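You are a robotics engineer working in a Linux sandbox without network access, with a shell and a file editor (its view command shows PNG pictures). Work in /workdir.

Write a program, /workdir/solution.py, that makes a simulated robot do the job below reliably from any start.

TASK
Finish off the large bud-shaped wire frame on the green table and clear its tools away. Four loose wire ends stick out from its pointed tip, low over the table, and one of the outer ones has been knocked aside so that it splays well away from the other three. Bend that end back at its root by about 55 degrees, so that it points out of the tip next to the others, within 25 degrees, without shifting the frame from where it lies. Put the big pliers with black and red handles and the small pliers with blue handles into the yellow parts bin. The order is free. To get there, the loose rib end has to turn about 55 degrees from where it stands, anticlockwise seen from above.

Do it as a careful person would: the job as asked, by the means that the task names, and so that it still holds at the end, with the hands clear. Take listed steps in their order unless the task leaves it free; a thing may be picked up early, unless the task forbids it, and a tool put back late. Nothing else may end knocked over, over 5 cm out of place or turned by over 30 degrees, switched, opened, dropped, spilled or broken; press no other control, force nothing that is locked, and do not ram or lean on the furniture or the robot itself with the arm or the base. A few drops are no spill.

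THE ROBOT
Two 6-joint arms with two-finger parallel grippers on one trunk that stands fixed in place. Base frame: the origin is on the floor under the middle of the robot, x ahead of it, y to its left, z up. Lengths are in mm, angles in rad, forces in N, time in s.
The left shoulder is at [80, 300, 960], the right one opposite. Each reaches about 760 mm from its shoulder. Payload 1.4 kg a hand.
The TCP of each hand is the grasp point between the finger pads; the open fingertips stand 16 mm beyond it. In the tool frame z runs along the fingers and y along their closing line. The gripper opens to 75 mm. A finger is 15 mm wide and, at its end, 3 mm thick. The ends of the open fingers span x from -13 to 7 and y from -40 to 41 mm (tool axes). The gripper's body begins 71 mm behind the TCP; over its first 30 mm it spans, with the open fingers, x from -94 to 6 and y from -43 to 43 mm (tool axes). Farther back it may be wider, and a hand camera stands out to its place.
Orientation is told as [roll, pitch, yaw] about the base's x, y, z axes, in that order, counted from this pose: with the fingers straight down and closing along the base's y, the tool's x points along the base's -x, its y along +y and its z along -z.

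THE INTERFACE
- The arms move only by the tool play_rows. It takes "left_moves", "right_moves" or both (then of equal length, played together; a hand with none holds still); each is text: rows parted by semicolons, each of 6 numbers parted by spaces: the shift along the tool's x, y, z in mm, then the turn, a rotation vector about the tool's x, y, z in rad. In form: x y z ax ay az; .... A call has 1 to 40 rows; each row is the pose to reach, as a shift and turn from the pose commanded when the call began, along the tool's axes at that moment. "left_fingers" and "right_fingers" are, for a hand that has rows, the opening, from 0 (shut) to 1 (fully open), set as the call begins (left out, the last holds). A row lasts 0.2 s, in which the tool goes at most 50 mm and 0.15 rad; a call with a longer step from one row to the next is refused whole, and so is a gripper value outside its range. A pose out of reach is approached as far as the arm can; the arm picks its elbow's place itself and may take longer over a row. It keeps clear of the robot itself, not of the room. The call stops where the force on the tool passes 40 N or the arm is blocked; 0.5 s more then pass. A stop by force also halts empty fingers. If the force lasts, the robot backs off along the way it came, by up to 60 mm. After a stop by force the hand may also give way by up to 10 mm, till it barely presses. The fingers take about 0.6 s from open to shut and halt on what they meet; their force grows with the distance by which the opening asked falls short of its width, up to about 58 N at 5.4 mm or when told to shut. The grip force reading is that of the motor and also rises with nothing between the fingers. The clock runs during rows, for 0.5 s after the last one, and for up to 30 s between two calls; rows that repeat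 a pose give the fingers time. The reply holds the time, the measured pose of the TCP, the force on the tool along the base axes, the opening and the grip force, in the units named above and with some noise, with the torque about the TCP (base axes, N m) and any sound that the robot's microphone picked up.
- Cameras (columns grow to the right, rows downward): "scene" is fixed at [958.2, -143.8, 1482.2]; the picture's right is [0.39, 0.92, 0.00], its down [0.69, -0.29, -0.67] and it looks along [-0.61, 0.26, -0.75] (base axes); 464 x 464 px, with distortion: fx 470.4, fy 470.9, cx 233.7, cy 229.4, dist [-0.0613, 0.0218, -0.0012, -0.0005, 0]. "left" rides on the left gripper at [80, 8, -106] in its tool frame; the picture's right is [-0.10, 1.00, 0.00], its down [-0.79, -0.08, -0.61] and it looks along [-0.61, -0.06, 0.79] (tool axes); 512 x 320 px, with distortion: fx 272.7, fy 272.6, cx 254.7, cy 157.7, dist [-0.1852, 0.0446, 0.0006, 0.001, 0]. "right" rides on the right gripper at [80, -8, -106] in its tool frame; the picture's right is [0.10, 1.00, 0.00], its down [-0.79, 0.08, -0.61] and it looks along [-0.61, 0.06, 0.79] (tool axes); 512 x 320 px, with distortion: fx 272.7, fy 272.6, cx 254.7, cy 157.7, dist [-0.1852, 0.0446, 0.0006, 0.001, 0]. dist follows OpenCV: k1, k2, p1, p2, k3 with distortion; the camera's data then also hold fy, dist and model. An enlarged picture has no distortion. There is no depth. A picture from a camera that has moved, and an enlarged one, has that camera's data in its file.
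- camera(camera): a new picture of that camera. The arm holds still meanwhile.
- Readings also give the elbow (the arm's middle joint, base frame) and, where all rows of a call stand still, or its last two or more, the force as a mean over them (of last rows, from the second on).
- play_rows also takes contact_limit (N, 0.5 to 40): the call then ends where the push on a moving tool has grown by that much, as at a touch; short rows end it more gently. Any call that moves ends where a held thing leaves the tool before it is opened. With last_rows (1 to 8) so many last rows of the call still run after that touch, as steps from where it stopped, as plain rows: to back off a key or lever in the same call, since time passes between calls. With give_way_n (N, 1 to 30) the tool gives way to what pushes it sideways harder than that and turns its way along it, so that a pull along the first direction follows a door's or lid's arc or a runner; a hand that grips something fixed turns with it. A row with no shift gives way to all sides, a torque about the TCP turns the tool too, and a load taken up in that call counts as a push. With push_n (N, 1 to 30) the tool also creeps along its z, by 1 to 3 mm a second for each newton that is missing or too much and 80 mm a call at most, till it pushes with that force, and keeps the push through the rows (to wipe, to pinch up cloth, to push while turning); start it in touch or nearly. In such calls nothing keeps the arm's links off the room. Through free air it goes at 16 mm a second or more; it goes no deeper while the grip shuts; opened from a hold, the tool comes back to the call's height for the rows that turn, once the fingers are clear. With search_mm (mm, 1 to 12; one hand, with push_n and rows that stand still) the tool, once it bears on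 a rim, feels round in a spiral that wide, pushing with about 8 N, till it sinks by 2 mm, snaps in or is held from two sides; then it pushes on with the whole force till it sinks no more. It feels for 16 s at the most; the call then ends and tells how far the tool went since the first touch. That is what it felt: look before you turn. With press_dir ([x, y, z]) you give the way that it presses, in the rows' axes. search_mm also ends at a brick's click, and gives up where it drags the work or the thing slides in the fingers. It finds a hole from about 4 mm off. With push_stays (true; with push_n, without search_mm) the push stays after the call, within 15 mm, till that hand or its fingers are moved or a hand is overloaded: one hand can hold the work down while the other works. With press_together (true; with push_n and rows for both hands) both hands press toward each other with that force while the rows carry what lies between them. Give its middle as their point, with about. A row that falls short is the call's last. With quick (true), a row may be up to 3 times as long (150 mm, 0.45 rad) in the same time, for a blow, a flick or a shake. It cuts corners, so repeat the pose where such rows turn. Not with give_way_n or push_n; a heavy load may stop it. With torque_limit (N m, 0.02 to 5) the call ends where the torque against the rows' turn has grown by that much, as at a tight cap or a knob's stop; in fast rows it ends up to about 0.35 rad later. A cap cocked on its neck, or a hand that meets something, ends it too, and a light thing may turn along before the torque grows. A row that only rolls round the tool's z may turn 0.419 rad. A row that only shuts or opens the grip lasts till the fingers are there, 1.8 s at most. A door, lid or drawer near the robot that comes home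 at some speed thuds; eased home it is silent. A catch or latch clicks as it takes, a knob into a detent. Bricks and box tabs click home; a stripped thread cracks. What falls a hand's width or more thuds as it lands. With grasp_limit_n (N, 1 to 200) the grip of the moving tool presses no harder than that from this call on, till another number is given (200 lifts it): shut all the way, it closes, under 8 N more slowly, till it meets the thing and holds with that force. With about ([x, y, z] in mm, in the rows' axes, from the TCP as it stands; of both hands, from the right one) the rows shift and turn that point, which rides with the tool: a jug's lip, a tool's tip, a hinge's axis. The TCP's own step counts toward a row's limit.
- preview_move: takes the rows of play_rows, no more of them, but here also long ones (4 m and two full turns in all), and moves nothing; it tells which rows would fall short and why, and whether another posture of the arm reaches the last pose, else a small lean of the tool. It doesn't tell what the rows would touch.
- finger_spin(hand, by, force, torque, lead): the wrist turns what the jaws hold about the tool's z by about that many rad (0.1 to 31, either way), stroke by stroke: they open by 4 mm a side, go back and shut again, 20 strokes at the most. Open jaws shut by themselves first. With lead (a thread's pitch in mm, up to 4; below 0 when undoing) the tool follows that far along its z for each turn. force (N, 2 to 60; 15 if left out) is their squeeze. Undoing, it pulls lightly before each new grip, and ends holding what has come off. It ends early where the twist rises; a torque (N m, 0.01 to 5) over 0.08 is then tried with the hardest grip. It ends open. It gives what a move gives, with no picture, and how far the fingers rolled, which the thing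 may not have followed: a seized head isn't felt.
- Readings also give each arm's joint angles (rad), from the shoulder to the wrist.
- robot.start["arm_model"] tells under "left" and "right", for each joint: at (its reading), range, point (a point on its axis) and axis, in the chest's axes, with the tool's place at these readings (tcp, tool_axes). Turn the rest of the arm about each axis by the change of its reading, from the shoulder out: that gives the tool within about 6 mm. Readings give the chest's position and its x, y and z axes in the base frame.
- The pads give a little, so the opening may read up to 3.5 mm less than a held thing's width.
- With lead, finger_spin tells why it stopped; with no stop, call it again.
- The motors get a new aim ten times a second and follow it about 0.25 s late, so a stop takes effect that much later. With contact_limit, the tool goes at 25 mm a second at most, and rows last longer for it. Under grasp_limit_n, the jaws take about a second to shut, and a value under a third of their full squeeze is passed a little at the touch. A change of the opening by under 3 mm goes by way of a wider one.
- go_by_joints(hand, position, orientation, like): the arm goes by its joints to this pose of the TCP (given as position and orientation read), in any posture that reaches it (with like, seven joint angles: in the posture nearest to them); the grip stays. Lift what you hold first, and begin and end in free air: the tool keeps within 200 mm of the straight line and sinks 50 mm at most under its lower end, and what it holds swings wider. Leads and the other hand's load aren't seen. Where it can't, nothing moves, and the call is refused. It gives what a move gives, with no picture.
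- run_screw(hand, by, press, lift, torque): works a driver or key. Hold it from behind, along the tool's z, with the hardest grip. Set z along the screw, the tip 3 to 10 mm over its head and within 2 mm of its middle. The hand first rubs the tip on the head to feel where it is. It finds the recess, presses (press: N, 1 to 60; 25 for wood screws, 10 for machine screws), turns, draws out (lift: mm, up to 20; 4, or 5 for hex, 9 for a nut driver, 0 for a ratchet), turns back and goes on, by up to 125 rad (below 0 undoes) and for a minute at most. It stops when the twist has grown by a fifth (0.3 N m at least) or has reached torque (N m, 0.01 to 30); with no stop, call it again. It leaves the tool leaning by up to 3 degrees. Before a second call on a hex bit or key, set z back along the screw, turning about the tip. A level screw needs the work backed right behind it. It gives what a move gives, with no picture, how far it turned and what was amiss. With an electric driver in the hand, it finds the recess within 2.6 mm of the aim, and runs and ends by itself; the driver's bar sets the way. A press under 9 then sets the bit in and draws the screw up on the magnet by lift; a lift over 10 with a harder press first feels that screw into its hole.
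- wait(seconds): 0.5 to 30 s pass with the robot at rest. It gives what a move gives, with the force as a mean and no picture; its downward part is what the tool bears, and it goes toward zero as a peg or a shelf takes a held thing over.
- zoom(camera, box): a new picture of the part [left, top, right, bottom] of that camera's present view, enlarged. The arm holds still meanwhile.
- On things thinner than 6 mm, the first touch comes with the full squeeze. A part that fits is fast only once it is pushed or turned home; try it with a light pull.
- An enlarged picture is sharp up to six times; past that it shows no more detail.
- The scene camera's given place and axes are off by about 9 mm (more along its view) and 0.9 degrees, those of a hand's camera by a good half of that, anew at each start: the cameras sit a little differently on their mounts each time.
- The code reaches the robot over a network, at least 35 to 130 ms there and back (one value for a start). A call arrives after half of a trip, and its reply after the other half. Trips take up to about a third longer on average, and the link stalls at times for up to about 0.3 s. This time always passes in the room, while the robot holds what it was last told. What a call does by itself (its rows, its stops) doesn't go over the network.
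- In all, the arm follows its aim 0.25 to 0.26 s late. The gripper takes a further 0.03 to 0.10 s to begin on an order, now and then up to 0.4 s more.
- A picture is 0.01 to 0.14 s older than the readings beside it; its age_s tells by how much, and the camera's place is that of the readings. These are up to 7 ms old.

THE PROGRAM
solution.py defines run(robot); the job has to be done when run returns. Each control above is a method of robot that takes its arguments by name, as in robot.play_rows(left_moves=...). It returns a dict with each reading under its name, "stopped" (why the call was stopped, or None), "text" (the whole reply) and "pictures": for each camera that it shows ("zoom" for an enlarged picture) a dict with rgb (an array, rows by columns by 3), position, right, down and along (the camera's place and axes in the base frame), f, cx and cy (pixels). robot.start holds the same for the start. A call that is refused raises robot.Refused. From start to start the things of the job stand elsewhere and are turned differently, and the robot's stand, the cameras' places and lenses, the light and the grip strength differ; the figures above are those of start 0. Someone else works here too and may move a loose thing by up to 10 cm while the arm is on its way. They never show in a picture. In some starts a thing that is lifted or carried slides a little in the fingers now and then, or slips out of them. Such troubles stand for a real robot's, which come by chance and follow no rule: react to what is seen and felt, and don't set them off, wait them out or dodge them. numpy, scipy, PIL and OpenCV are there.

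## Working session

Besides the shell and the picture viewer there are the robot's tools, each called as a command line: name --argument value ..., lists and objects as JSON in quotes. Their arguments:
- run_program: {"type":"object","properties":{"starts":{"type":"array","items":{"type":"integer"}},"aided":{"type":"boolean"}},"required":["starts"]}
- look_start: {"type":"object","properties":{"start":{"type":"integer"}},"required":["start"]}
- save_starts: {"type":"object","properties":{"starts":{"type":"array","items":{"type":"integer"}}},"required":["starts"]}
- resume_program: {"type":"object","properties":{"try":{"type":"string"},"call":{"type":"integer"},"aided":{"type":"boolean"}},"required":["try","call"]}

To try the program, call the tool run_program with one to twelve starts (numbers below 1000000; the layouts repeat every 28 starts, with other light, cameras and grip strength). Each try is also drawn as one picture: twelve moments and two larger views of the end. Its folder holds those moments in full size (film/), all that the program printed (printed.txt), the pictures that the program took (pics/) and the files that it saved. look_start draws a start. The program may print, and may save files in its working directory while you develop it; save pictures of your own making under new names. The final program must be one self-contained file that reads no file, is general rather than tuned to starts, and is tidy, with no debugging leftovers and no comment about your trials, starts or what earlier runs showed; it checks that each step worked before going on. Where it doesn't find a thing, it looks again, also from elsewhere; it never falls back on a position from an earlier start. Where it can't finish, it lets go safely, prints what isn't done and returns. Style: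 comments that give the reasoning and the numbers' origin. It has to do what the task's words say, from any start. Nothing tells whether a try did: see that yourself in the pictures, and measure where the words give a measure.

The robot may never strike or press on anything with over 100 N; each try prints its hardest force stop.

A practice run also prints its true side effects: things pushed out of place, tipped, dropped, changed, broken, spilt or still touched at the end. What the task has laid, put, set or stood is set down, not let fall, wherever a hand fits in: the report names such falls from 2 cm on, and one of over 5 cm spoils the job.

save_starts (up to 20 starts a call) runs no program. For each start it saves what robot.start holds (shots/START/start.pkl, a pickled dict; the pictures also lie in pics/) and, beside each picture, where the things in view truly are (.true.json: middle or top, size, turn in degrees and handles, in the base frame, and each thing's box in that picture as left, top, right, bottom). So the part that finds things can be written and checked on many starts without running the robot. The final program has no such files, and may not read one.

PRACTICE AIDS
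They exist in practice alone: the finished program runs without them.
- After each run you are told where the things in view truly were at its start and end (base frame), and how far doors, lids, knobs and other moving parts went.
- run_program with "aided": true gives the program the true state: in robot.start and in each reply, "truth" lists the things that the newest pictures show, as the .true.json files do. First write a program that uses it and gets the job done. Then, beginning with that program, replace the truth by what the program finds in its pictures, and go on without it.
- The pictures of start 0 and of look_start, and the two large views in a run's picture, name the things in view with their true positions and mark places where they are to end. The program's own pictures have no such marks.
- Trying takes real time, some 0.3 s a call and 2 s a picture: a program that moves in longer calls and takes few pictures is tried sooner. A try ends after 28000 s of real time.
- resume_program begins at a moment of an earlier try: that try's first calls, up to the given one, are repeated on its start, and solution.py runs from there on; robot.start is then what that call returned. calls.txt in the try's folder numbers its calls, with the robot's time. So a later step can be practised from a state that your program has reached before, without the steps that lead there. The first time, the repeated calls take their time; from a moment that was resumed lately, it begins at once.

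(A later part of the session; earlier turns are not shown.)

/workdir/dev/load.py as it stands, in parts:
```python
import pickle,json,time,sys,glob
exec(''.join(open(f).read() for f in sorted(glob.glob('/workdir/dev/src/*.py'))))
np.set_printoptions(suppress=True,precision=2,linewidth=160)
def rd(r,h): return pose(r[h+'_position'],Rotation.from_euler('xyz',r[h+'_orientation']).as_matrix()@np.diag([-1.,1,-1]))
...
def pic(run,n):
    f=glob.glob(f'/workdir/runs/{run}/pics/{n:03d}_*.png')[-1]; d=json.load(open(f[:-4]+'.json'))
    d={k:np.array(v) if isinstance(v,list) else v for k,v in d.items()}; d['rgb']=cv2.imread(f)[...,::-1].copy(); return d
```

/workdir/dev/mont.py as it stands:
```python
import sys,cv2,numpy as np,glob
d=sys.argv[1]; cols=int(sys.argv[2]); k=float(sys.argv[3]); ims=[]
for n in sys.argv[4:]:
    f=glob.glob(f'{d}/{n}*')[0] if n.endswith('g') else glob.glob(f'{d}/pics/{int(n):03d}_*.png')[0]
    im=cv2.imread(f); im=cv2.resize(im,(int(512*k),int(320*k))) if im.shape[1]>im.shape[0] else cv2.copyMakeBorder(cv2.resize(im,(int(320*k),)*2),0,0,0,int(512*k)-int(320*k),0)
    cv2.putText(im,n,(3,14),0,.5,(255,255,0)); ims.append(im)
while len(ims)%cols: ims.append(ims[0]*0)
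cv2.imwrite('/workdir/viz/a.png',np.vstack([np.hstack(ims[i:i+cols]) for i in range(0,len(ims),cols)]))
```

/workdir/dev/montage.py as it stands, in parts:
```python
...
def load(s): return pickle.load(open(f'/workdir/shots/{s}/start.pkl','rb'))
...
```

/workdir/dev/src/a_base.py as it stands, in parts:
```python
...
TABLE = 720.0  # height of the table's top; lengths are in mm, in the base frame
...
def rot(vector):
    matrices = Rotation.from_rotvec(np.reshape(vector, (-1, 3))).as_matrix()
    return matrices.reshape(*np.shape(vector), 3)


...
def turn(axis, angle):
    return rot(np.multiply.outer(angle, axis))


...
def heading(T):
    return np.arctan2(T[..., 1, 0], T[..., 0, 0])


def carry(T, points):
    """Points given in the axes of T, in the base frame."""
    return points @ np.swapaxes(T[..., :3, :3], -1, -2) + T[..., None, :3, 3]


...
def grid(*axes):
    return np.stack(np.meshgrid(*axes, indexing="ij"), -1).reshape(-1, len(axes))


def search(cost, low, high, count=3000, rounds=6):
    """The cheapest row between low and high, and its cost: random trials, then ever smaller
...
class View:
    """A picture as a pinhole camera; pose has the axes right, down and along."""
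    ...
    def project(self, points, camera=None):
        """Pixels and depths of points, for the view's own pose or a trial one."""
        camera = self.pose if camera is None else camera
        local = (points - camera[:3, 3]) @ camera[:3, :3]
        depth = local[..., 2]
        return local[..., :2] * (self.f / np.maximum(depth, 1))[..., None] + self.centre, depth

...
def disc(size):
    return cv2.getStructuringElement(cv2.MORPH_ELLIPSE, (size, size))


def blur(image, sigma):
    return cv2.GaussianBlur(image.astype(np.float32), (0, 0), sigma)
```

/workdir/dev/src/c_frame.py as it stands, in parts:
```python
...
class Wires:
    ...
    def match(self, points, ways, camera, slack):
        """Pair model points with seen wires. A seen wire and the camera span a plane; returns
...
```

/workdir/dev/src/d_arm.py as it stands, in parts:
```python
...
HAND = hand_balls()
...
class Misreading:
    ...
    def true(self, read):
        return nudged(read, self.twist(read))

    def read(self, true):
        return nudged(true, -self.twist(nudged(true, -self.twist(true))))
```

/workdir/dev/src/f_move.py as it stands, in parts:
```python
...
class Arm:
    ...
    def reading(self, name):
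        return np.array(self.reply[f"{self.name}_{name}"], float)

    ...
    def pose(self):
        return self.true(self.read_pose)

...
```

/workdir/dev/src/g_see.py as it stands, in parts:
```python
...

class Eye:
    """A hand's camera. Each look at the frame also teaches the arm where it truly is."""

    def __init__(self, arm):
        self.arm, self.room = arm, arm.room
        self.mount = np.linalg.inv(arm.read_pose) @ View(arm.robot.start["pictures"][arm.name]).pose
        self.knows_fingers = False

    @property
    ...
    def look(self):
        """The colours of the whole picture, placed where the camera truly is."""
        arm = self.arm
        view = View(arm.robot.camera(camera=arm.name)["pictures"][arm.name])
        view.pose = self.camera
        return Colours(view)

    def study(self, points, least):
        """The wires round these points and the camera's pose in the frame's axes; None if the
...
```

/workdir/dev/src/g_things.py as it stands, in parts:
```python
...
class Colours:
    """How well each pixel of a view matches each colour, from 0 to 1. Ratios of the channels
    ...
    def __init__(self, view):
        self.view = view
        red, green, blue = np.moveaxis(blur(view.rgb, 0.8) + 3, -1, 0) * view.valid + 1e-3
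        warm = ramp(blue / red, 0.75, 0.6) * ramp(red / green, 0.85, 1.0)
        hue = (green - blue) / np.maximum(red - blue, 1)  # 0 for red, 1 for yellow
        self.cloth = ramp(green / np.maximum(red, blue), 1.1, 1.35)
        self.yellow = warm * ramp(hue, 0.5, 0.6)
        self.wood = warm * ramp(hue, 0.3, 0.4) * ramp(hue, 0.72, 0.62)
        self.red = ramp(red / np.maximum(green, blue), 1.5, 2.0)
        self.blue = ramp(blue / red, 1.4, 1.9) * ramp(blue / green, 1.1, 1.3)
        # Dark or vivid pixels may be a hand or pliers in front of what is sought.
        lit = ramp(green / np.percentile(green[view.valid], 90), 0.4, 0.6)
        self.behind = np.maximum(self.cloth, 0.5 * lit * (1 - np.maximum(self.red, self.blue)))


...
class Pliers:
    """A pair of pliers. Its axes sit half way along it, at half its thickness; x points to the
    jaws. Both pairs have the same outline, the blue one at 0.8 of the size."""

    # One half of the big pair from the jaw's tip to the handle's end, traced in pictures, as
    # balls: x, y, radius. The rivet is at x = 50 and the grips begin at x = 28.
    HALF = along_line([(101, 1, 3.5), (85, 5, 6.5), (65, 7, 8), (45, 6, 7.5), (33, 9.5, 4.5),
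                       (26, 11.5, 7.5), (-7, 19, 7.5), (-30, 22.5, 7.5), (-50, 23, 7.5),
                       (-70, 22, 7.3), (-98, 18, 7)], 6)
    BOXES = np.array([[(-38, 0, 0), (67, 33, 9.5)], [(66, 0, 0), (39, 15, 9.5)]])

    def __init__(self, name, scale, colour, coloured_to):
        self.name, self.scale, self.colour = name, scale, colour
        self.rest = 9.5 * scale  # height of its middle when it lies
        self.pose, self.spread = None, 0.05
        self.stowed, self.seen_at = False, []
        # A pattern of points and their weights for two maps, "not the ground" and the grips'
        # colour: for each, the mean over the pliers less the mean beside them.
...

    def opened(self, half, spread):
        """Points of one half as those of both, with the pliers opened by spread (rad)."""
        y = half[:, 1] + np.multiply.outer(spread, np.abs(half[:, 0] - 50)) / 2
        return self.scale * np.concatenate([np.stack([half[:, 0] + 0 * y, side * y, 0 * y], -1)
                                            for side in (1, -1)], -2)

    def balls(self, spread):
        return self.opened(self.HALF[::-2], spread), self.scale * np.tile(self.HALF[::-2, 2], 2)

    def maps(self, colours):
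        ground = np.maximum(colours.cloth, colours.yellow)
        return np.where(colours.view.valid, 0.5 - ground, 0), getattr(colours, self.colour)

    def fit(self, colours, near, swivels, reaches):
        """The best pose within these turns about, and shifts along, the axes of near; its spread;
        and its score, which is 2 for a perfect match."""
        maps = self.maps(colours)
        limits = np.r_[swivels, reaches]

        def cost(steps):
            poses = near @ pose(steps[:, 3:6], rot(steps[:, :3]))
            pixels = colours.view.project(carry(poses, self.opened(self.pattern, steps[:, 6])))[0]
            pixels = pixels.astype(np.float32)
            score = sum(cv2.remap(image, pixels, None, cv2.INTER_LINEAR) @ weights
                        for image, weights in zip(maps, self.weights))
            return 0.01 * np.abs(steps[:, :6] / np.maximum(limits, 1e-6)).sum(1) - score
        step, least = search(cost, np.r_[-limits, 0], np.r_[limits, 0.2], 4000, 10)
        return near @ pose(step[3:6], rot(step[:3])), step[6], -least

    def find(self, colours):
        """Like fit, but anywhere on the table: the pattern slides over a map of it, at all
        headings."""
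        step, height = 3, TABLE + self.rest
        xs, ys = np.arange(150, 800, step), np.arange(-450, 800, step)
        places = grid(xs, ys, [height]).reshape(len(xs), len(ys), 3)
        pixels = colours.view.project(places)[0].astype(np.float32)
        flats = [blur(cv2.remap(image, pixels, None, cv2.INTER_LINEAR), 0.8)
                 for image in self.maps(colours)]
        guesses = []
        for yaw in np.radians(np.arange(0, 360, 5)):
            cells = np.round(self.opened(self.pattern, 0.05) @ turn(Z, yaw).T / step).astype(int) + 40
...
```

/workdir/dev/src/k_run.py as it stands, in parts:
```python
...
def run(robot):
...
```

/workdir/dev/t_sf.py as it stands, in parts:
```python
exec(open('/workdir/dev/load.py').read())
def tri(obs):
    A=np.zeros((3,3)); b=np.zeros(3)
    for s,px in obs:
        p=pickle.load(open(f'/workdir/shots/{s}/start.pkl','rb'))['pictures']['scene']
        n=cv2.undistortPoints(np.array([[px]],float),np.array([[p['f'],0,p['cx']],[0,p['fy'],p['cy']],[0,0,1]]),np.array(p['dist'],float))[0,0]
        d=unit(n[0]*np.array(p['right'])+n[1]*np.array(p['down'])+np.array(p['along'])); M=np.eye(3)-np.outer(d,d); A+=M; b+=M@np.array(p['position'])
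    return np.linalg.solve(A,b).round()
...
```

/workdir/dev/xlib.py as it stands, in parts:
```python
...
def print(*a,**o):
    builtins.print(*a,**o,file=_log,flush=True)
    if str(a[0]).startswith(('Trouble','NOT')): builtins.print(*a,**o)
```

```bash
cd /workdir; cat runs/024_start22/log.txt | sed 's/np.float64//g; s/  low \([0-9.-]*\) \[[^]]*\] None/ L\1/g' | cut -c1-420 | head -48
```

```text
scene share 0.35
bin 0.043 0.114 mandrel 0.050 
survey [647. 148.] [([362.0, -78.0], 179), ([456.0, 538.0], 13), ([384.0, 219.0], -94), ([464.0, 416.0], -145)]
reg 0.31 [-1, 0, 2, -5, 2, -8] chi 2 fingers [ 4.5 -2.3 -3.4] 0.69
reg 0.37 [0, 0, 0, -1, 2, -2] chi 1 reg 0.34 [1, 0, -3, -15, 8, 3] chi 3 fingers [ 1.9 -2.2  5.7] 0.83
reg 0.39 [-1, 0, 0, 1, -3, -5] chi 5 reg 0.30 [0, 0, 0, 2, 2, -1] chi 3 bin 0.035 0.135 reg 0.36 [0, -1, 0, 7, -6, 1] chi 7 see 1.93 [ 2. -0. -2.] [386. 219. 727.] mandrel 0.017 
plans [((93.1), 'l', False), ((114.1), 'r', False), ((18.6), 'l', True), ((12.0), 'l', True), ((50.3), 'l', True), ((86.3), 'l', True)]
see 1.74 [1. 2. 1.] [387. 221. 728.] see 1.11 [-40.  47.  10.] [346. 269. 739.] see 1.05 [0. 2. 4.] [346. 271. 743.] 
plans [((0.6), 'l', False), ((75.6), 'r', False)]
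see 0.92 [-113.  441.  -17.] [233. 712. 726.] see 0.92 [ 2. 12.  2.] reg 0.38 [0, 0, 0, 1, 0, 0] chi 1 see 0.95 [ 109. -450.   13.] reg 0.41 [0, 0, 0, 0, -1, 2] chi 3 see 1.10 [ 107. -445.   13.] [341. 267. 739.] mandrel 0.049 
plans [((0.2), 'l', False), ((36.9), 'r', False)]
see 0.99 [ 4. -4. -3.] [345. 263. 737.] see 1.03 [ 3. 10.  7.] [348. 273. 744.]  L7.1 L7.3 L8.1 L5.1 L0.8
pick gone 28.462151491980762 {'': (0.0, 651, -9, 756), 'comb': (345, 271, 728, -106, 0), 'smal': (470, 417, 727, -142, 0), 'part': (370, -80, 782, -180, 0)}
width 0.0 38.4
see 0.92 [-35.  -4.  -8.] reg 0.28 [0, 0, 0, 2, -6, 1] chi 2 see 0.93 [-33.  -7.  -7.] reg 0.29 [0, 0, -1, 3, 7, 6] chi 8 see 0.92 [-35.  -9.  -7.] reg 0.33 [0, 0, 0, 1, 1, 1] chi 1 see 0.88 [-34. -13.  -5.] reg 0.36 [0, 0, 0, 0, 0, 0] chi 2 see 0.75 [126. 149. -23.] reg 0.34 [0, 0, 0, 2, -1, 0] chi 3 see 0.84 [-36. -24. -11.] reg 0.42 [0, 0, 0, 1, -1, 0] chi 1 see 0.81 [-23. -23. -17.] reg 0.35 [0, 0, 0, 6, 8, 2] ch
scene share 0.35
bin 0.049 0.121 mandrel 0.057 
survey [647. 148.] [([361.0, -79.0], 180), ([457.0, 538.0], 12), ([348.0, 273.0], -115), ([463.0, 416.0], -145)]
reg 0.38 [-2, 0, 2, -4, 0, -8] chi 2 reg 0.37 [0, 0, 0, -1, 7, -1] chi 3 reg 0.38 [1, 1, -3, -16, 8, 4] chi 3 reg 0.34 [-1, 0, 0, 2, -1, -7] chi 6 reg 0.34 [1, -1, 0, 7, -1, -4] chi 11 bin 0.037 0.125 reg 0.36 [0, -1, 0, 2, 1, -1] chi 4 see 0.86 [-24. -25. -20.] reg 0.43 [0, 0, 0, 1, 1, 0] chi 1 see 0.95 [-34. -18. -11.] reg 0.37 [0, 0, 0, -1, 0, -2] chi 1 see 0.83 [-24. -22. -14.] reg 0.41 [0, 0, 0, -1, 0, 1] chi 2 
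scene share 0.35
bin 0.045 0.115 mandrel 0.057 
survey [647. 148.] [([361.0, -79.0], 180), ([457.0, 539.0], 14), ([348.0, 273.0], -115), ([463.0, 416.0], -145)]
reg 0.37 [-1, 0, 2, -3, 1, -7] chi 2 reg 0.39 [0, 0, 0, -4, 6, -2] chi 3 reg 0.38 [1, 0, -3, -12, 9, 5] chi 2 reg 0.40 [-1, 0, 0, -1, 0, -4] chi 4 reg 0.41 [0, -1, 0, 3, 1, 0] chi 6 bin 0.047 0.163 reg 0.33 [0, -1, 0, 2, 1, -3] chi 4 see 0.88 [-27. -21. -14.] reg 0.39 [1, 0, 0, 0, -3, -1] chi 4 see 0.85 [-34.   6. -14.] reg 0.38 [0, 0, 0, 1, -1, -1] chi 1 see 0.76 [127. 150. -24.] reg 0.41 [0, 0, 0, 0, 0, 1] chi 2 se
scene share 0.35
bin 0.046 0.113 mandrel 0.072 
survey [647. 148.] [([362.0, -78.0], 180), ([455.0, 538.0], 13), ([348.0, 273.0], -115), ([463.0, 416.0], -145)]
reg 0.35 [-2, 0, 2, -5, 1, -8] chi 2 reg 0.38 [0, 0, 0, -3, 5, -2] chi 3 reg 0.42 [1, 0, -3, -10, 9, 6] chi 2 reg 0.40 [-1, 0, 0, -2, -1, -8] chi 7 reg 0.39 [0, -1, 0, 3, 0, -1] chi 6 bin 0.040 0.150 reg 0.38 [0, 0, 0, 4, 0, -1] chi 4 see 0.89 [-34. -11.  -5.] reg 0.29 [1, -1, 1, 3, -9, -6] chi 6 see 0.89 [-34.   6. -14.] reg 0.34 [0, 0, 0, -1, 0, 0] chi 2 see 0.84 [-25. -21. -15.] reg 0.41 [0, 0, 0, -2, -1, 1] chi 5
plans [((0.1), 'l', False), ((190.7), 'r', False)]
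see 1.00 [ -7. -11.   4.] [301. 259. 744.] see 1.03 [-5. -1. -0.] [296. 258. 743.] mandrel 0.098  L7.9 L7.7 L8.2 L7.9 L7.7 L5.5 L1.0
pick gone 45.8346746513314 {'': (0.0, 651, -9, 756), 'comb': (321, 273, 728, -154, 0), 'smal': (470, 417, 727, -142, 0), 'part': (370, -80, 782, -180, 0)}
width 29.6 53.5
in hand 0.55 [ -3.4 -22.9   0.8 -22.1  -0.4 -12. ] 28.9 {'': (0.0, 651, -9, 756), 'comb': (318, 268, 778, -159, 30), 'smal': (470, 417, 727, -142, 0), 'part': (370, -80, 782, -180, 0)}
placing 0.0 [-2.  4. 14.]
in hand 0.29 [  4.8 -22.5  -6.8 -16.3  -2.3  -5.9] 28.3 {'': (0.0, 659, -12, 756), 'comb': (360, -77, 856, 92, 44), 'smal': (470, 417, 727, -142, 0), 'part': (403, -219, 782, -176, 0)}
bin 0.031 0.108 hover [  -0.     0.     4.6   38.  -140.3    3.7] believed [  27.8 -166.   153. ]
placing 151.4 [ 25. -27.  29.]
 L6.9 L7.7 L8.2 L6.0 L0.7
laid 29.609238472544803 {'': (0.0, 644, 3, 756), 'comb': (329, 263, 731, -162, 5), 'smal': (470, 417, 727, -142, 0), 'part': (402, -19, 782, 167, 0)}
see 1.83 [26.  9.  3.] [323. 266. 729.] mandrel 0.152 
plans [((7.8), 'l', False), ((1058.9), 'r', False)]
see 1.76 [-0.  1. -0.] [323. 266. 729.] mandrel 0.065 see 1.65 [-4.  1.  2.] [320. 267. 731.] mandrel 0.115  L7.5 L8.3 L8.5 L7.9 L0.4
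pick gone 32.7422145041827 {'': (0.0, 644, 3, 756), 'comb': (330, 264, 728, -162, 0), 'smal': (470, 417, 727, -142, 0), 'part': (402, -19, 782, 167, 0)}
width 42.6 54.4
in hand 0.95 [  0.8 -20.8   0.2  -9.1  -0.3  -8.2] 41.4 {'': (0.0, 644, 3, 756), 'comb': (320, 266, 770, -161, 25), 'smal': (470, 417, 727, -142, 0), 'part': (402, -19, 782, 167, 0)}
placing 0.0 [ 0.  4. 14.]
in hand 0.13 [  4.8  20.3   6.2 -12.2   3.7  12. ] 29.8 {'': (0.0, 644, 3, 756), 'comb': (403, -183, 827, 115, 80), 'smal': (470, 417, 727, -142, 0)}
 L0.0 L5.8 L1.1
laid 6.877744515699419 {'': (0.0, 644, 3, 756), 'comb': (374, 177, 775, 178, 28), 'smal': (470, 417, 727, -142, 0)}
```

View /workdir/runs/024_start22/film.png

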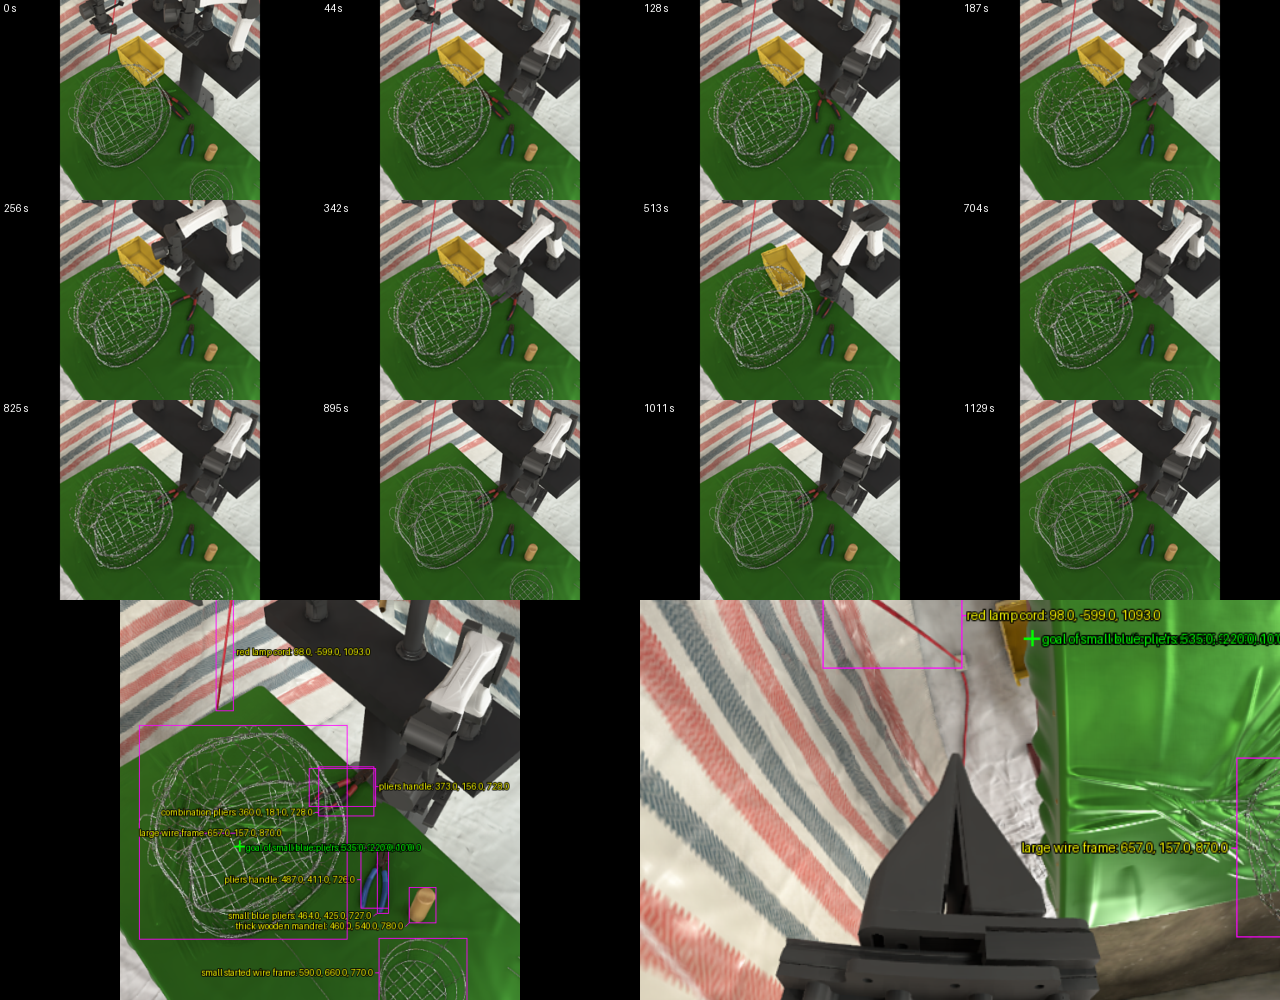

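```bash
cd /workdir; ls runs/024_start22/pics | grep png | head -40 | tr '\n' ' '; echo; cat runs/024_start5/log.txt | sed 's/np.float64//g; s/  low \([0-9.-]*\) \[[^]]*\] None/ L\1/g; s/reg [0-9.]* \[[^]]*\] chi \([0-9]*\)/c\1/g; s/mandrel [0-9.]*//g' | cut -c1-330 | head -90
```

```text
000_left.png 000_right.png 000_scene.png 001_scene.png 002_zoom.png 005_zoom.png 007_zoom.png 009_zoom.png 012_zoom.png 016_zoom.png 018_zoom.png 020_zoom.png 023_zoom.png 027_zoom.png 028_right.png 032_zoom.png 033_left.png 039_left.png 041_left.png 044_left.png 051_left.png 053_left.png 057_zoom.png 058_left.png 062_zoom.png 063_left.png 068_left.png 071_left.png 079_left.png 084_left.png 086_zoom.png 087_left.png 090_zoom.png 091_left.png 096_zoom.png 097_left.png 100_zoom.png 101_left.png 105_zoom.png 106_right.png 
scene share 0.35
bin 0.058 0.122  
survey [693.  50.] [([406.0, -179.0], 179), ([500.0, 439.0], 5), ([437.0, 154.0], -95), ([430.0, 375.0], -102)]
c2 fingers [-1.8 -3.7 -2.7] 0.76
c4 reg 0.23 [3, 2, -3, -5, 7, 8] fingers [-7.3 -0.3  9.6] 0.83
c5 c11 c6 bin 0.092 0.172 c2 see 1.95 [-2. -3. -0.] [435. 150. 729.]  
plans [((99.9), 'l', False), ((99.1), 'r', False), ((12.4), 'l', True), ((14.0), 'l', True), ((11.6), 'l', True), ((11.7), 'l', True)]
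see 1.71 [-10.   4.   1.] [425. 154. 730.] see 1.54 [-0.  0. -1.] [425. 155. 729.]  L8.9 L8.2 L8.1 L3.2 L0.4
pick gone 28.769275242445246 {'comb': (422, 140, 728, -94, 0), 'smal': (412, 367, 727, -98, 0), 'part': (394, -190, 782, -180, 0)}
width 15.9 55.2
in hand 1.04 [-2.1 -0.1 -2.5  2.8 -1.6  3.3] 15.9 {'comb': (413, 141, 768, -96, 2), 'smal': (412, 367, 727, -98, 0), 'part': (394, -190, 782, -180, 0)}
 L6.4 L7.2 L8.2 L2.7
laid 24.530086063975318 {'comb': (394, 77, 729, -75, 2), 'smal': (412, 367, 727, -98, 0), 'part': (394, -190, 782, -180, 0)}
see 1.94 [ 2. -3. -1.] [399.  85. 729.] 
plans [((3.0), 'l', False), ((0.1), 'r', False)]
see 1.74 [-0. 16. -1.] [398. 101. 728.]  see 1.74 [ 71. -22.   1.] [470.  79. 729.] see 1.79 [ 6. -4. -0.] [476.  75. 729.]  
plans [((129.4), 'l', False), ((114.3), 'r', False), ((31.7), 'l', True), ((30.6), 'l', True), ((27.5), 'l', True), ((30.4), 'l', True)]
see 1.67 [ -4. -12.   5.] [472.  64. 734.] see 1.57 [ 1. -1. -1.] [473.  63. 734.]   L6.4 L7.0 L7.0 L7.0 L3.3 L0.9
pick gone 31.672641363302432 {'comb': (467, 54, 728, -18, 0), 'smal': (412, 367, 727, -98, 0), 'part': (394, -190, 782, -180, 0)}
width 15.7 55.3
in hand 1.08 [ 2.8 -2.7 -2.1 -2.7 -2.5  2.5] 15.7 {'comb': (440, 65, 757, -20, 4), 'smal': (412, 367, 727, -98, 0), 'part': (394, -190, 782, -180, 0)}
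 L6.9 L7.8 L5.8 L2.8
laid 23.343163295002682 {'comb': (407, 54, 729, -66, 3), 'smal': (412, 367, 727, -98, 0), 'part': (394, -190, 782, -180, 0)}
see 1.81 [ 4. -4. -1.] [411.  63. 733.] 
plans [((14.8), 'l', False), ((1.9), 'r', False)]
see 1.73 [-3. 13. -8.] [409.  77. 725.]  see 1.71 [-0. -0.  2.] [408.  76. 727.]  L5.9 L9.1 L9.2 L0.9
pick gone 25.23953196835987 {'comb': (406, 54, 728, -66, 0), 'smal': (412, 367, 727, -98, 0), 'part': (394, -190, 782, -180, 0)}
width 55.3 55.1
in hand 1.45 [-0.1 -1.9 -1.1 -2.2 -0.2 -8.9] 52.2 {'comb': (401, 53, 755, -66, 3), 'smal': (412, 367, 727, -98, 0), 'part': (394, -190, 782, -180, 0)}
placing 0.1 [ 0.  4. 15.]
in hand 1.33 [ -2.7  -0.1  -0.3  -3.9  -0.  -10. ] 52.1 {'comb': (403, -170, 884, -90, 3), 'smal': (412, 367, 727, -98, 0), 'part': (394, -190, 782, -180, 0)}
bin 0.012 0.045 hover [ 0.1 -2.7  0.4 -8.5 -0.6 11.3] believed [ -5.  -21.1 145.2]
  d [ 0  0 -1]  d [0 0 0]  d [-1  1  0]  d [-1  0 -4]  d [  0  19 -16]placing 0.1 [-4.  5. 13.]
in hand 0.14 [ -4.5 -22.2   6.9 -18.4  -2.5 -10.6] 49.2 {'comb': (399, -164, 888, -94, 59), 'smal': (412, 367, 727, -98, 0), 'part': (394, -190, 782, 180, 0)}
bin 0.012 0.017 hover [ 0.   0.  -0.3  1.6 -2.   0.3] believed [ -1.8 -24.7 155.4]
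  d [0 2 0]  d [0 3 1]  d [0 2 1]  d [0 1 1]  d [ 1  8 -9]placing 0.0 [ 0.  5. 13.]
in hand 0.27 [ -3.7 -22.1   3.1 -25.   -3.3 -11.2] 49.2 {'comb': (399, -165, 892, -90, 52), 'smal': (412, 367, 727, -98, 0), 'part': (394, -190, 782, 180, 0)}
bin 0.021 0.023 hover [  0.   -0.    0.3  -1.5 -15.8   0. ] believed [ -1.6 -38.7 157.6]
  d [-1  1 -1]  d [-1  0  0]  d [-1  0 -1]  d [-1  0  0]  d [-1  2 -5]  d [-2  2  2] L8.8 L6.6 L7.0 L8.4 L8.4 L8.3 L8.3 L0.5
above the floor [  1.6  -3.  -22.4] {'comb': (398, -206, 732, -90, 0), 'smal': (412, 367, 727, -98, 0), 'part': (393, -200, 782, 180, 0)}
see 1.95 [-2.  9. -2.] [ 402. -184.  711.]  c3 see 1.95 [-1.  3. -7.] [430. 378. 723.]  
plans [((2.2), 'l', False), ((1061.4), 'r', False)]
see 1.63 [-6.  4.  7.] [424. 382. 729.]  see 1.46 [-1.  0.  1.] [423. 382. 730.]   L6.0 L9.2 L9.1 L2.9
pick gone 27.21416766479706 {'': (0.0, 674, -121, 756), 'comb': (398, -206, 732, -90, 0), 'smal': (412, 367, 727, -98, 0), 'part': (393, -200, 782, 180, 0)}
width 38.4 55.3
Trouble: the left hand was stopped: stopped in row 4 (left hand): the held thing left the tool; the commanded pose is now the measured one.
scene share 0.36
bin 0.049 0.114  
survey [691.  49.] [([397.0, -193.0], 180), ([498.0, 439.0], 5), ([397.0, -192.0], -91), ([431.0, 384.0], -97)]
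c2 c3 reg 0.25 [4, 2, -4, -8, 3, 3] c5 c2 c13 bin 0.067 0.146 c5 see 1.97 [-2.  1. -4.] [428. 385. 727.]  
plans [((5.7), 'l', False), ((1061.4), 'r', False)]
see 1.66 [-3. -0.  7.] [425. 384. 733.]  see 1.53 [-1.  2. -1.] [425. 387. 733.]   L6.7 L8.2 L7.4 L8.2 L0.5
pick gone 31.022448421280274 {'comb': (398, -206, 732, -90, 0), 'smal': (415, 374, 727, -96, 0), 'part': (393, -200, 782, 180, 0)}
width 21.1 55.1
see 1.59 [8. 8. 2.] [433. 394. 735.]  
plans [((2.5), 'l', False), ((1061.4), 'r', False)]
see 1.63 [ 0.  7. -2.] [433. 401. 733.]   see 1.53 [-1. -2. -0.] [432. 399. 732.]   L5.1 L7.7 L7.8 L8.8 L0.6
pick gone 30.033809660126167 {'comb': (398, -206, 732, -90, 0), 'smal': (423, 386, 727, -98, 0), 'part': (393, -200, 782, 180, 0)}
width 20.8 54.5
see 1.53 [7. 5. 1.] [439. 404. 733.]  
plans [((5.4), 'l', False), ((1061.4), 'r', False)]
see 1.52 [ 0.  6. -1.] [440. 410. 733.]  see 1.40 [-1. -1. -1.] [439. 409. 732.]   L8.1 L8.1 L8.1 L6.6 L0.9
pick gone 31.629346026118355 {'comb': (398, -206, 732, -90, 0), 'smal': (430, 397, 727, -101, 0), 'part': (393, -200, 782, 180, 0)}
width 21.1 54.8
see 1.37 [13. 12. -2.] [452. 422. 730.]  
plans [((98.5), 'l', False), ((1061.4), 'r', False), ((12.3), 'l', True), ((13.0), 'l', True), ((12.6), 'l', True), ((12.8), 'l', True)]
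see 1.84 [-12.  -5. -16.] [440. 417. 714.]  see 1.75 [ 0. -3.  0.] [440. 414. 714.]   L5.9 L7.2 L3.5 L1.0
pick gone 17.70158257075707 {'comb': (398, -206, 732, -90, 0), 'smal': (442, 407, 727, -104, 0), 'part': (393, -200, 782, 180, 0)}
width 38.8 55.2
in hand 1.76 [ -0.6  -4.2   0.5   1.7  -1.1 -12. ] 38.8 {'comb': (398, -206, 732, -90, 0), 'smal': (436, 400, 759, -103, 2), 'part': (393, -200, 782, 180, 0)}
 L7.0 L7.0 L6.7 L7.8 L6.3 L8.0 L1.3
laid 44.1537258311198 {'comb': (398, -206, 732, -90, 0), 'smal': (432, 338, 728, -105, 3), 'part': (393, -200, 782, 180, 0)}
see 1.73 [2. 3. 3.] [432. 347. 714.] 
plans [((1.2), 'l', False), ((1061.4), 'r', False)]
see 1.79 [10.  7. 15.] [443. 354. 730.]  see 1.66 [-1. -0. -2.] [442. 354. 728.]    L8.1 L8.1 L9.0 L2.5
pick gone 27.64950374052421 {'comb': (398, -206, 732, -90, 0), 'smal': (432, 338, 727, -105, 0), 'part': (393, -200, 782, 180, 0)}
width 30.9 55.5
in hand 0.60 [  1.1  -1.7   2.4 -14.4  -1.8   0.9] 23.0 {'comb': (398, -206, 732, -90, 0), 'smal': (426, 347, 771, -104, 5), 'part': (393, -200, 782, 180, 0)}
placing 0.1 [-6. -7. 13.]
in hand 0.78 [ 4.5 -5.7  2.2 -8.2 -1.9  3.5] 22.7 {'comb': (398, -206, 732, -90, 0), 'smal': (406, -175, 873, 93, 9), 'part': (393, -200, 782, 180, 0)}
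bin 0.016 0.029 hover [-5.4 -4.7 -2.  -7.9 -2.1 -3.8] believed [-15.3 -36.6 155.9]
  d [ 2 -1  2]  d [-1  1  0]  d [-1  2 -1]  d [-1  3 -1]  d [-2  3  0]  d [ 1 -2  6] L9.7 L2.0
above the floor [ 1.  -2.5 18.6] {'comb': (398, -207, 732, -90, 0), 'smal': (397, -209, 751, 91, 13), 'part': (393, -200, 782, 180, 0)}
see 1.74 [ 4. -6. -2.] [ 412. -194.  752.]  c4 c5 shape [0.1 0.2 0.3] [2.1 2.9]
c3 c1 c0 held 5.9 17.3 [ 1.3 -1.2  0.1]
plan 30 deg price 8.8 [34. 39.  5.] [26.7 11.9  0.2  1.1]
c3 c6 shape [0.1 0.2 0.2] [2.1 2.9 1.9 2. ]
 in [0.9 0.5 4.2] {'': (0.0, 674, -121, 756)}
    [-2. -2. -9.] {'': (0.1, 674, -121, 756)}
    [-1. -9. -9.] {'': (0.3, 674, -121, 756)}
```

```bash
cd /workdir; python3 - <<'E'
import json
for t in json.load(open('shots/0/pics/000_scene.true.json'))['things']:
    if 'plier' in t['name']: print(t)
E
python3 - <<'E'
import glob,json,os,numpy as np
for f in sorted(glob.glob('/workdir/runs/024_start5/pics/*_left.json'))+sorted(glob.glob('/workdir/runs/024_start5/pics/*_right.json')):
    if 'true' in f: continue
    d=json.load(open(f))
    if d['position'][2]<930 and int(os.path.basename(f)[:3])<480: print(os.path.basename(f)[:5],np.round(d['position']).astype(int).tolist(),end='; ')
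E
```

```text
{'name': 'combination pliers', 'centre': [385.0, 214.0, 728.0], 'size': [210.0, 48.0, 19.0], 'yaw': -71.0, 'tilt': 0, 'foot_top_z': [719.0, 738.0], 'box': [256, 206, 318, 263]}
{'name': 'small blue pliers', 'centre': [426.0, 388.0, 727.0], 'size': [168.0, 39.0, 15.0], 'yaw': -159.0, 'tilt': 0, 'foot_top_z': [719.0, 734.0], 'box': [334, 205, 403, 244]}
{'name': 'pliers handle', 'centre': [404.0, 236.0, 728.0], 'moves': 'turns', 'axis': [0.0, 0.0, -1.0], 'pivot': [410.0, 169.0, 728.0], 'now': 1.0, 'shut_open': [0.0, 32.0], 'box': [254, 215, 332, 262]}
{'name': 'pliers handle', 'centre': [444.0, 368.0, 726.0], 'moves': 'turns', 'axis': [0.0, 0.0, -1.0], 'pivot': [391.0, 366.0, 727.0], 'now': 6.0, 'shut_open': [0.0, 32.0], 'box': [337, 203, 390, 254]}
046_l [414, 266, 895]; 055_l [414, 267, 842]; 059_l [409, 268, 883]; 060_l [409, 268, 883]; 070_l [335, 192, 842]; 075_l [332, 191, 929]; 099_l [255, 110, 861]; 102_l [274, 89, 830]; 112_l [287, 88, 779]; 115_l [265, 101, 820]; 116_l [265, 101, 820]; 125_l [315, 205, 786]; 129_l [306, 236, 866]; 219_l [376, 184, 859]; 221_l [373, 211, 827]; 229_l [372, 223, 782]; 262_l [389, 184, 858]; 264_l [390, 209, 830]; 271_l [391, 223, 779]; 276_l [390, 188, 849]; 279_l [389, 195, 868]; 281_l [392, 226, 831]; 290_l [393, 237, 779]; 295_l [387, 199, 856]; 298_l [385, 207, 867]; 300_l [390, 238, 830]; 309_l [392, 249, 779]; 314_l [382, 209, 856]; 322_l [448, 429, 903]; 328_l [452, 432, 864]; 331_l [448, 429, 896]; 332_l [448, 429, 896]; 343_l [435, 352, 867]; 352_l [372, 179, 879]; 356_l [388, 202, 853]; 362_l [387, 209, 803]; 365_l [380, 202, 850]; 366_l [380, 202, 850]; 385_l [393, -55, 809]; 087_r [427, -1, 887]; 145_r [442, 4, 892]; 152_r [445, 4, 852]; 155_r [443, 2, 885]; 156_r [443, 3, 886]; 204_r [409, -288, 857]; 425_r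 [507, -203, 829]; 427_r [512, -218, 823]; 429_r [516, -222, 820]; 431_r [519, -232, 817]; 433_r [523, -237, 813]; 435_r [522, -238, 810]; 460_r [530, -259, 770]; 462_r [539, -267, 764]; 464_r [544, -274, 762]; 466_r [551, -278, 760]; 
```

```bash
cd /workdir; rm -f viz/a.png; python3 dev/mont.py runs/024_start22 3 1 39 41 44 51 63 68 71 79 87
```

```text
(no output)
```

View /workdir/viz/a.png

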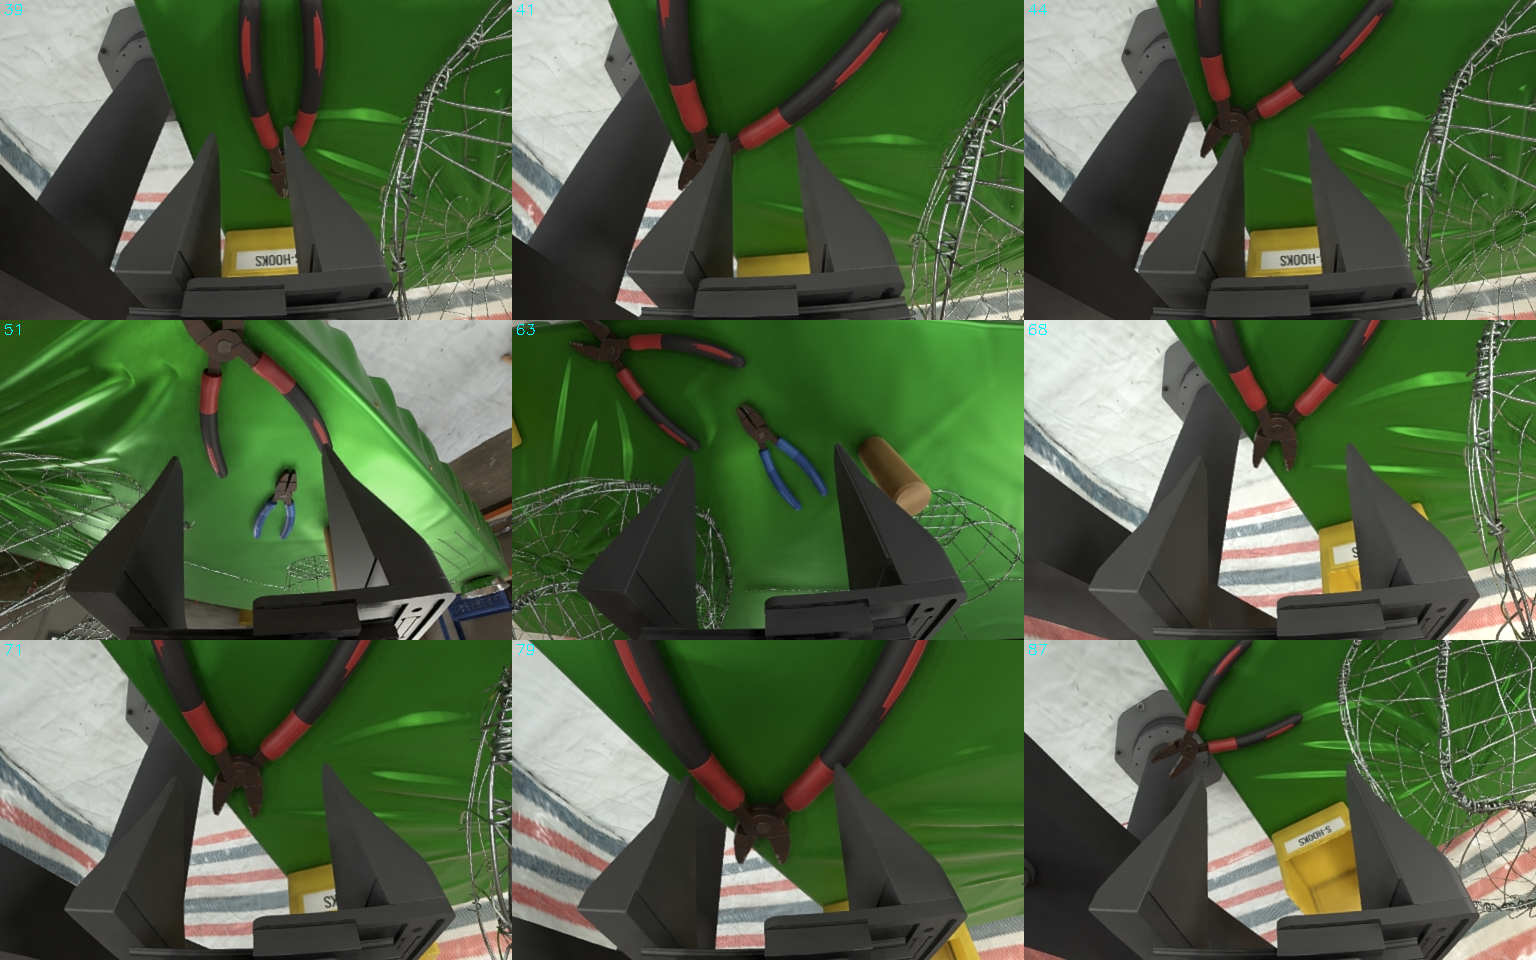

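```bash
cd /workdir; cp -r dev/src dev/src_v2; python3 - <<'E'
def sub(f,a,b):
    p='dev/src/'+f; s=open(p).read(); assert s.count(a)==1,(f,a,s.count(a)); open(p,'w').write(s.replace(a,b))
s=open('dev/src/g_things.py').read()
a=s.index('    def opened(self')
s=s[:a]+'''    def opened(self, half, spread):
        """Points of one half as those of both, with the pliers opened by spread (rad)."""
        ray = half[:, 0] - self.RIVET[0] + 1j * half[:, 1]
        ray = ray * np.exp(0.5j * np.multiply.outer(spread, np.sign(ray.real)))
        halves = [np.stack([ray.real, side * ray.imag, 0 * ray.real], -1) for side in (1, -1)]
        return self.scale * (self.RIVET + np.concatenate(halves, -2))

    def balls(self, spread):
        return self.opened(self.HALF[::-2], spread), self.scale * np.tile(self.HALF[::-2, 2], 2)

    def bow(self, side, spread):
        """Axes in the bow of the handle on that side (1 or -1; 0 is between the two)."""
        swung = pose(self.scale * self.RIVET, turn(Z, -side * spread / 2))
        return swung @ pose(self.scale * (np.multiply.outer(side, 22.7 * Y) - 86 * X))

    def maps(self, colours):
        grips = getattr(colours, self.colour)
        ground = np.maximum.reduce([colours.cloth, colours.yellow, colours.pale])
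        return np.where(colours.view.valid, 0.5 - ground, 0), grips

    def fit(self, colours, near, swivels, reaches, side=0):
        """The best pose with a bow within these turns about, and shifts along, the axes of near;
        its spread; and its score, which is 2 for a perfect match."""
        maps = self.maps(colours)
        limits = np.r_[swivels, reaches]

        def poses(steps):
            bows = near @ pose(steps[..., 3:6], rot(steps[..., :3]))
            return bows @ np.linalg.inv(self.bow(side, steps[..., 6]))

        def cost(steps):
            points = carry(poses(steps), self.opened(self.pattern, steps[:, 6]))
            pixels = colours.view.project(points)[0].astype(np.float32)
            score = sum(cv2.remap(image, pixels, None, cv2.INTER_LINEAR) @ weights
                        for image, weights in zip(maps, self.weights))
            return np.abs(steps[:, :6]) @ np.repeat([0.1, 0.001], 3) - score
        step, least = search(cost, np.r_[-limits, 0], np.r_[limits, self.WIDEST], 6000, 12)
        return poses(step), step[6], -least

    def find(self, colours):
        """Like fit, but anywhere on the table: the pattern slides over a map of it, at all
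        headings and three spreads."""
        step, height = 3, TABLE + self.rest
        xs, ys = np.arange(150, 800, step), np.arange(-450, 800, step)
        places = grid(xs, ys, [height]).reshape(len(xs), len(ys), 3)
        pixels = colours.view.project(places)[0].astype(np.float32)
        flats = [blur(cv2.remap(image, pixels, None, cv2.INTER_LINEAR), 0.8)
                 for image in self.maps(colours)]
        guesses = []
        for yaw, spread in grid(np.radians(np.arange(0, 360, 5)), [0.05, 0.28, 0.5]):
            points = self.opened(self.pattern, spread) @ turn(Z, yaw).T
            cells = np.round(points / step).astype(int) + 44
            score = 0
            for flat, weights in zip(flats, self.weights):
                kernel = np.zeros((89, 89), np.float32)
                np.add.at(kernel, (cells[:, 0], cells[:, 1]), weights)
                score = score + cv2.filter2D(flat, -1, kernel, borderType=cv2.BORDER_CONSTANT)
            guesses.append((score.max(), pose(places.reshape(-1, 3)[score.argmax()], turn(Z, yaw))))
        near = max(guesses, key=lambda guess: guess[0])[1]
        return self.fit(colours, near @ self.bow(0, 0), [0, 0, 0.12], [12, 12, 10])
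'''
open('dev/src/g_things.py','w').write(s)
sub('g_things.py','''    BOXES = np.array([[(-38''','''    RIVET, WIDEST = 50 * X, 0.58  # they open by up to 32 degrees
    BOXES = np.array([[(-38''')
sub('g_things.py','''        self.behind = np.maximum(self.cloth, 0.5 * lit * (1 - np.maximum(self.red, self.blue)))''','''        self.pale = lit * (1 - np.maximum(self.red, self.blue))
        self.behind = np.maximum(self.cloth, 0.5 * self.pale)''')
sub('g_see.py','''        view.pose = self.camera
        return Colours(view)
''','''        view.pose = self.camera
        return Colours(without_hand(view, np.linalg.inv(arm.fingers) @ self.mount,
                                    arm.reading("grip_width")))
''')
sub('g_see.py','''class Eye:''','''def without_hand(view, mount, opening):
    """Strike out the pixels that show the hand: both fingers, and the slide between their roots."""
    fingers = HAND[HAND[:, 4] != 0]
    pixels = view.project(fingers[:, :3] + opening * fingers[:, 4:] * Y, mount)[0].astype(np.int32)
    hand = np.zeros(view.valid.shape, np.uint8)
    for part in fingers[:, 4] > 0, fingers[:, 4] < 0, fingers[:, 2] <= -45:
        cv2.fillConvexPoly(hand, cv2.convexHull(pixels[part]), 1)
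    view.valid &= cv2.dilate(hand, disc(9)) == 0
    return view


class Eye:''')
E
cat > dev/t_ih.py <<'E'
exec(open('/workdir/dev/load.py').read())
def load(run,n,fing,w):
    s=int(run.split('start')[1]); st=pickle.load(open(f'/workdir/shots/{s}/start.pkl','rb'))
    h='left' if glob.glob(f'/workdir/runs/{run}/pics/{n:03d}_left.png') else 'right'
    mount=np.linalg.inv(rd(st,h))@View(st['pictures'][h]).pose
    v=View(pic(run,n)); m=np.linalg.inv(pose(fing))@mount
    return Colours(without_hand(v,m,w)), v.pose@np.linalg.inv(m)
def draw(c,p,f,sp,txt=''):
    im=np.ascontiguousarray(c.view.rgb[...,::-1]).copy(); im[~c.view.valid]=im[~c.view.valid]//2+np.uint8([60,0,60])
    for u,v in c.view.project(carry(f,p.opened(p.HALF,sp)))[0]: cv2.circle(im,(int(u),int(v)),3,(255,255,0),-1)
    im=cv2.resize(im,(512,320),interpolation=cv2.INTER_AREA); cv2.putText(im,txt,(3,14),0,.5,(0,255,255)); return im
def sheet(ims,cols=3):
    while len(ims)%cols: ims.append(ims[0]*0)
    cv2.imwrite('/workdir/viz/a.png',np.vstack([np.hstack(ims[i:i+cols]) for i in range(0,len(ims),cols)]))
big,blue=Pliers('big',1,'red',-5),Pliers('blue',.8,'blue',-110)
E
cat > dev/t.py <<'E'
exec(open('/workdir/dev/t_ih.py').read())
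ims=[]
for n,w in((39,35),(41,35),(51,75),(53,75),(63,75),(68,75),(71,75),(87,75),(91,75)):
    c,hand=load('024_start22',n,[4.5,-2.3,-3.4],w); t0=time.time()
    f,sp,sc=big.find(c); t='%d %.2f sp %.0f %s %.0f'%(n,sc,np.degrees(sp),f[:3,3].round(),np.degrees(heading(f))); print(t,round(time.time()-t0,1))
    ims.append(draw(c,big,f,sp,t))
sheet(ims)
E
rm -f viz/a.png; OMP_NUM_THREADS=1 timeout 280 python3 dev/t.py
```

```text
39 1.61 sp 4 [389. 216. 730.] -96 3.9
41 1.59 sp 33 [353. 266. 731.] -126 3.9
51 1.71 sp 33 [353. 264. 733.] -124 3.9
53 1.70 sp 33 [353. 265. 732.] -124 3.1
63 1.87 sp 33 [342. 271. 730.] -124 3.2
68 1.65 sp 33 [354. 264. 730.] -125 3.0
71 1.68 sp 33 [353. 264. 729.] -125 3.6
87 1.59 sp 32 [323. 276. 733.] -174 3.1
91 1.90 sp 33 [322. 265. 734.] -173 3.3
```

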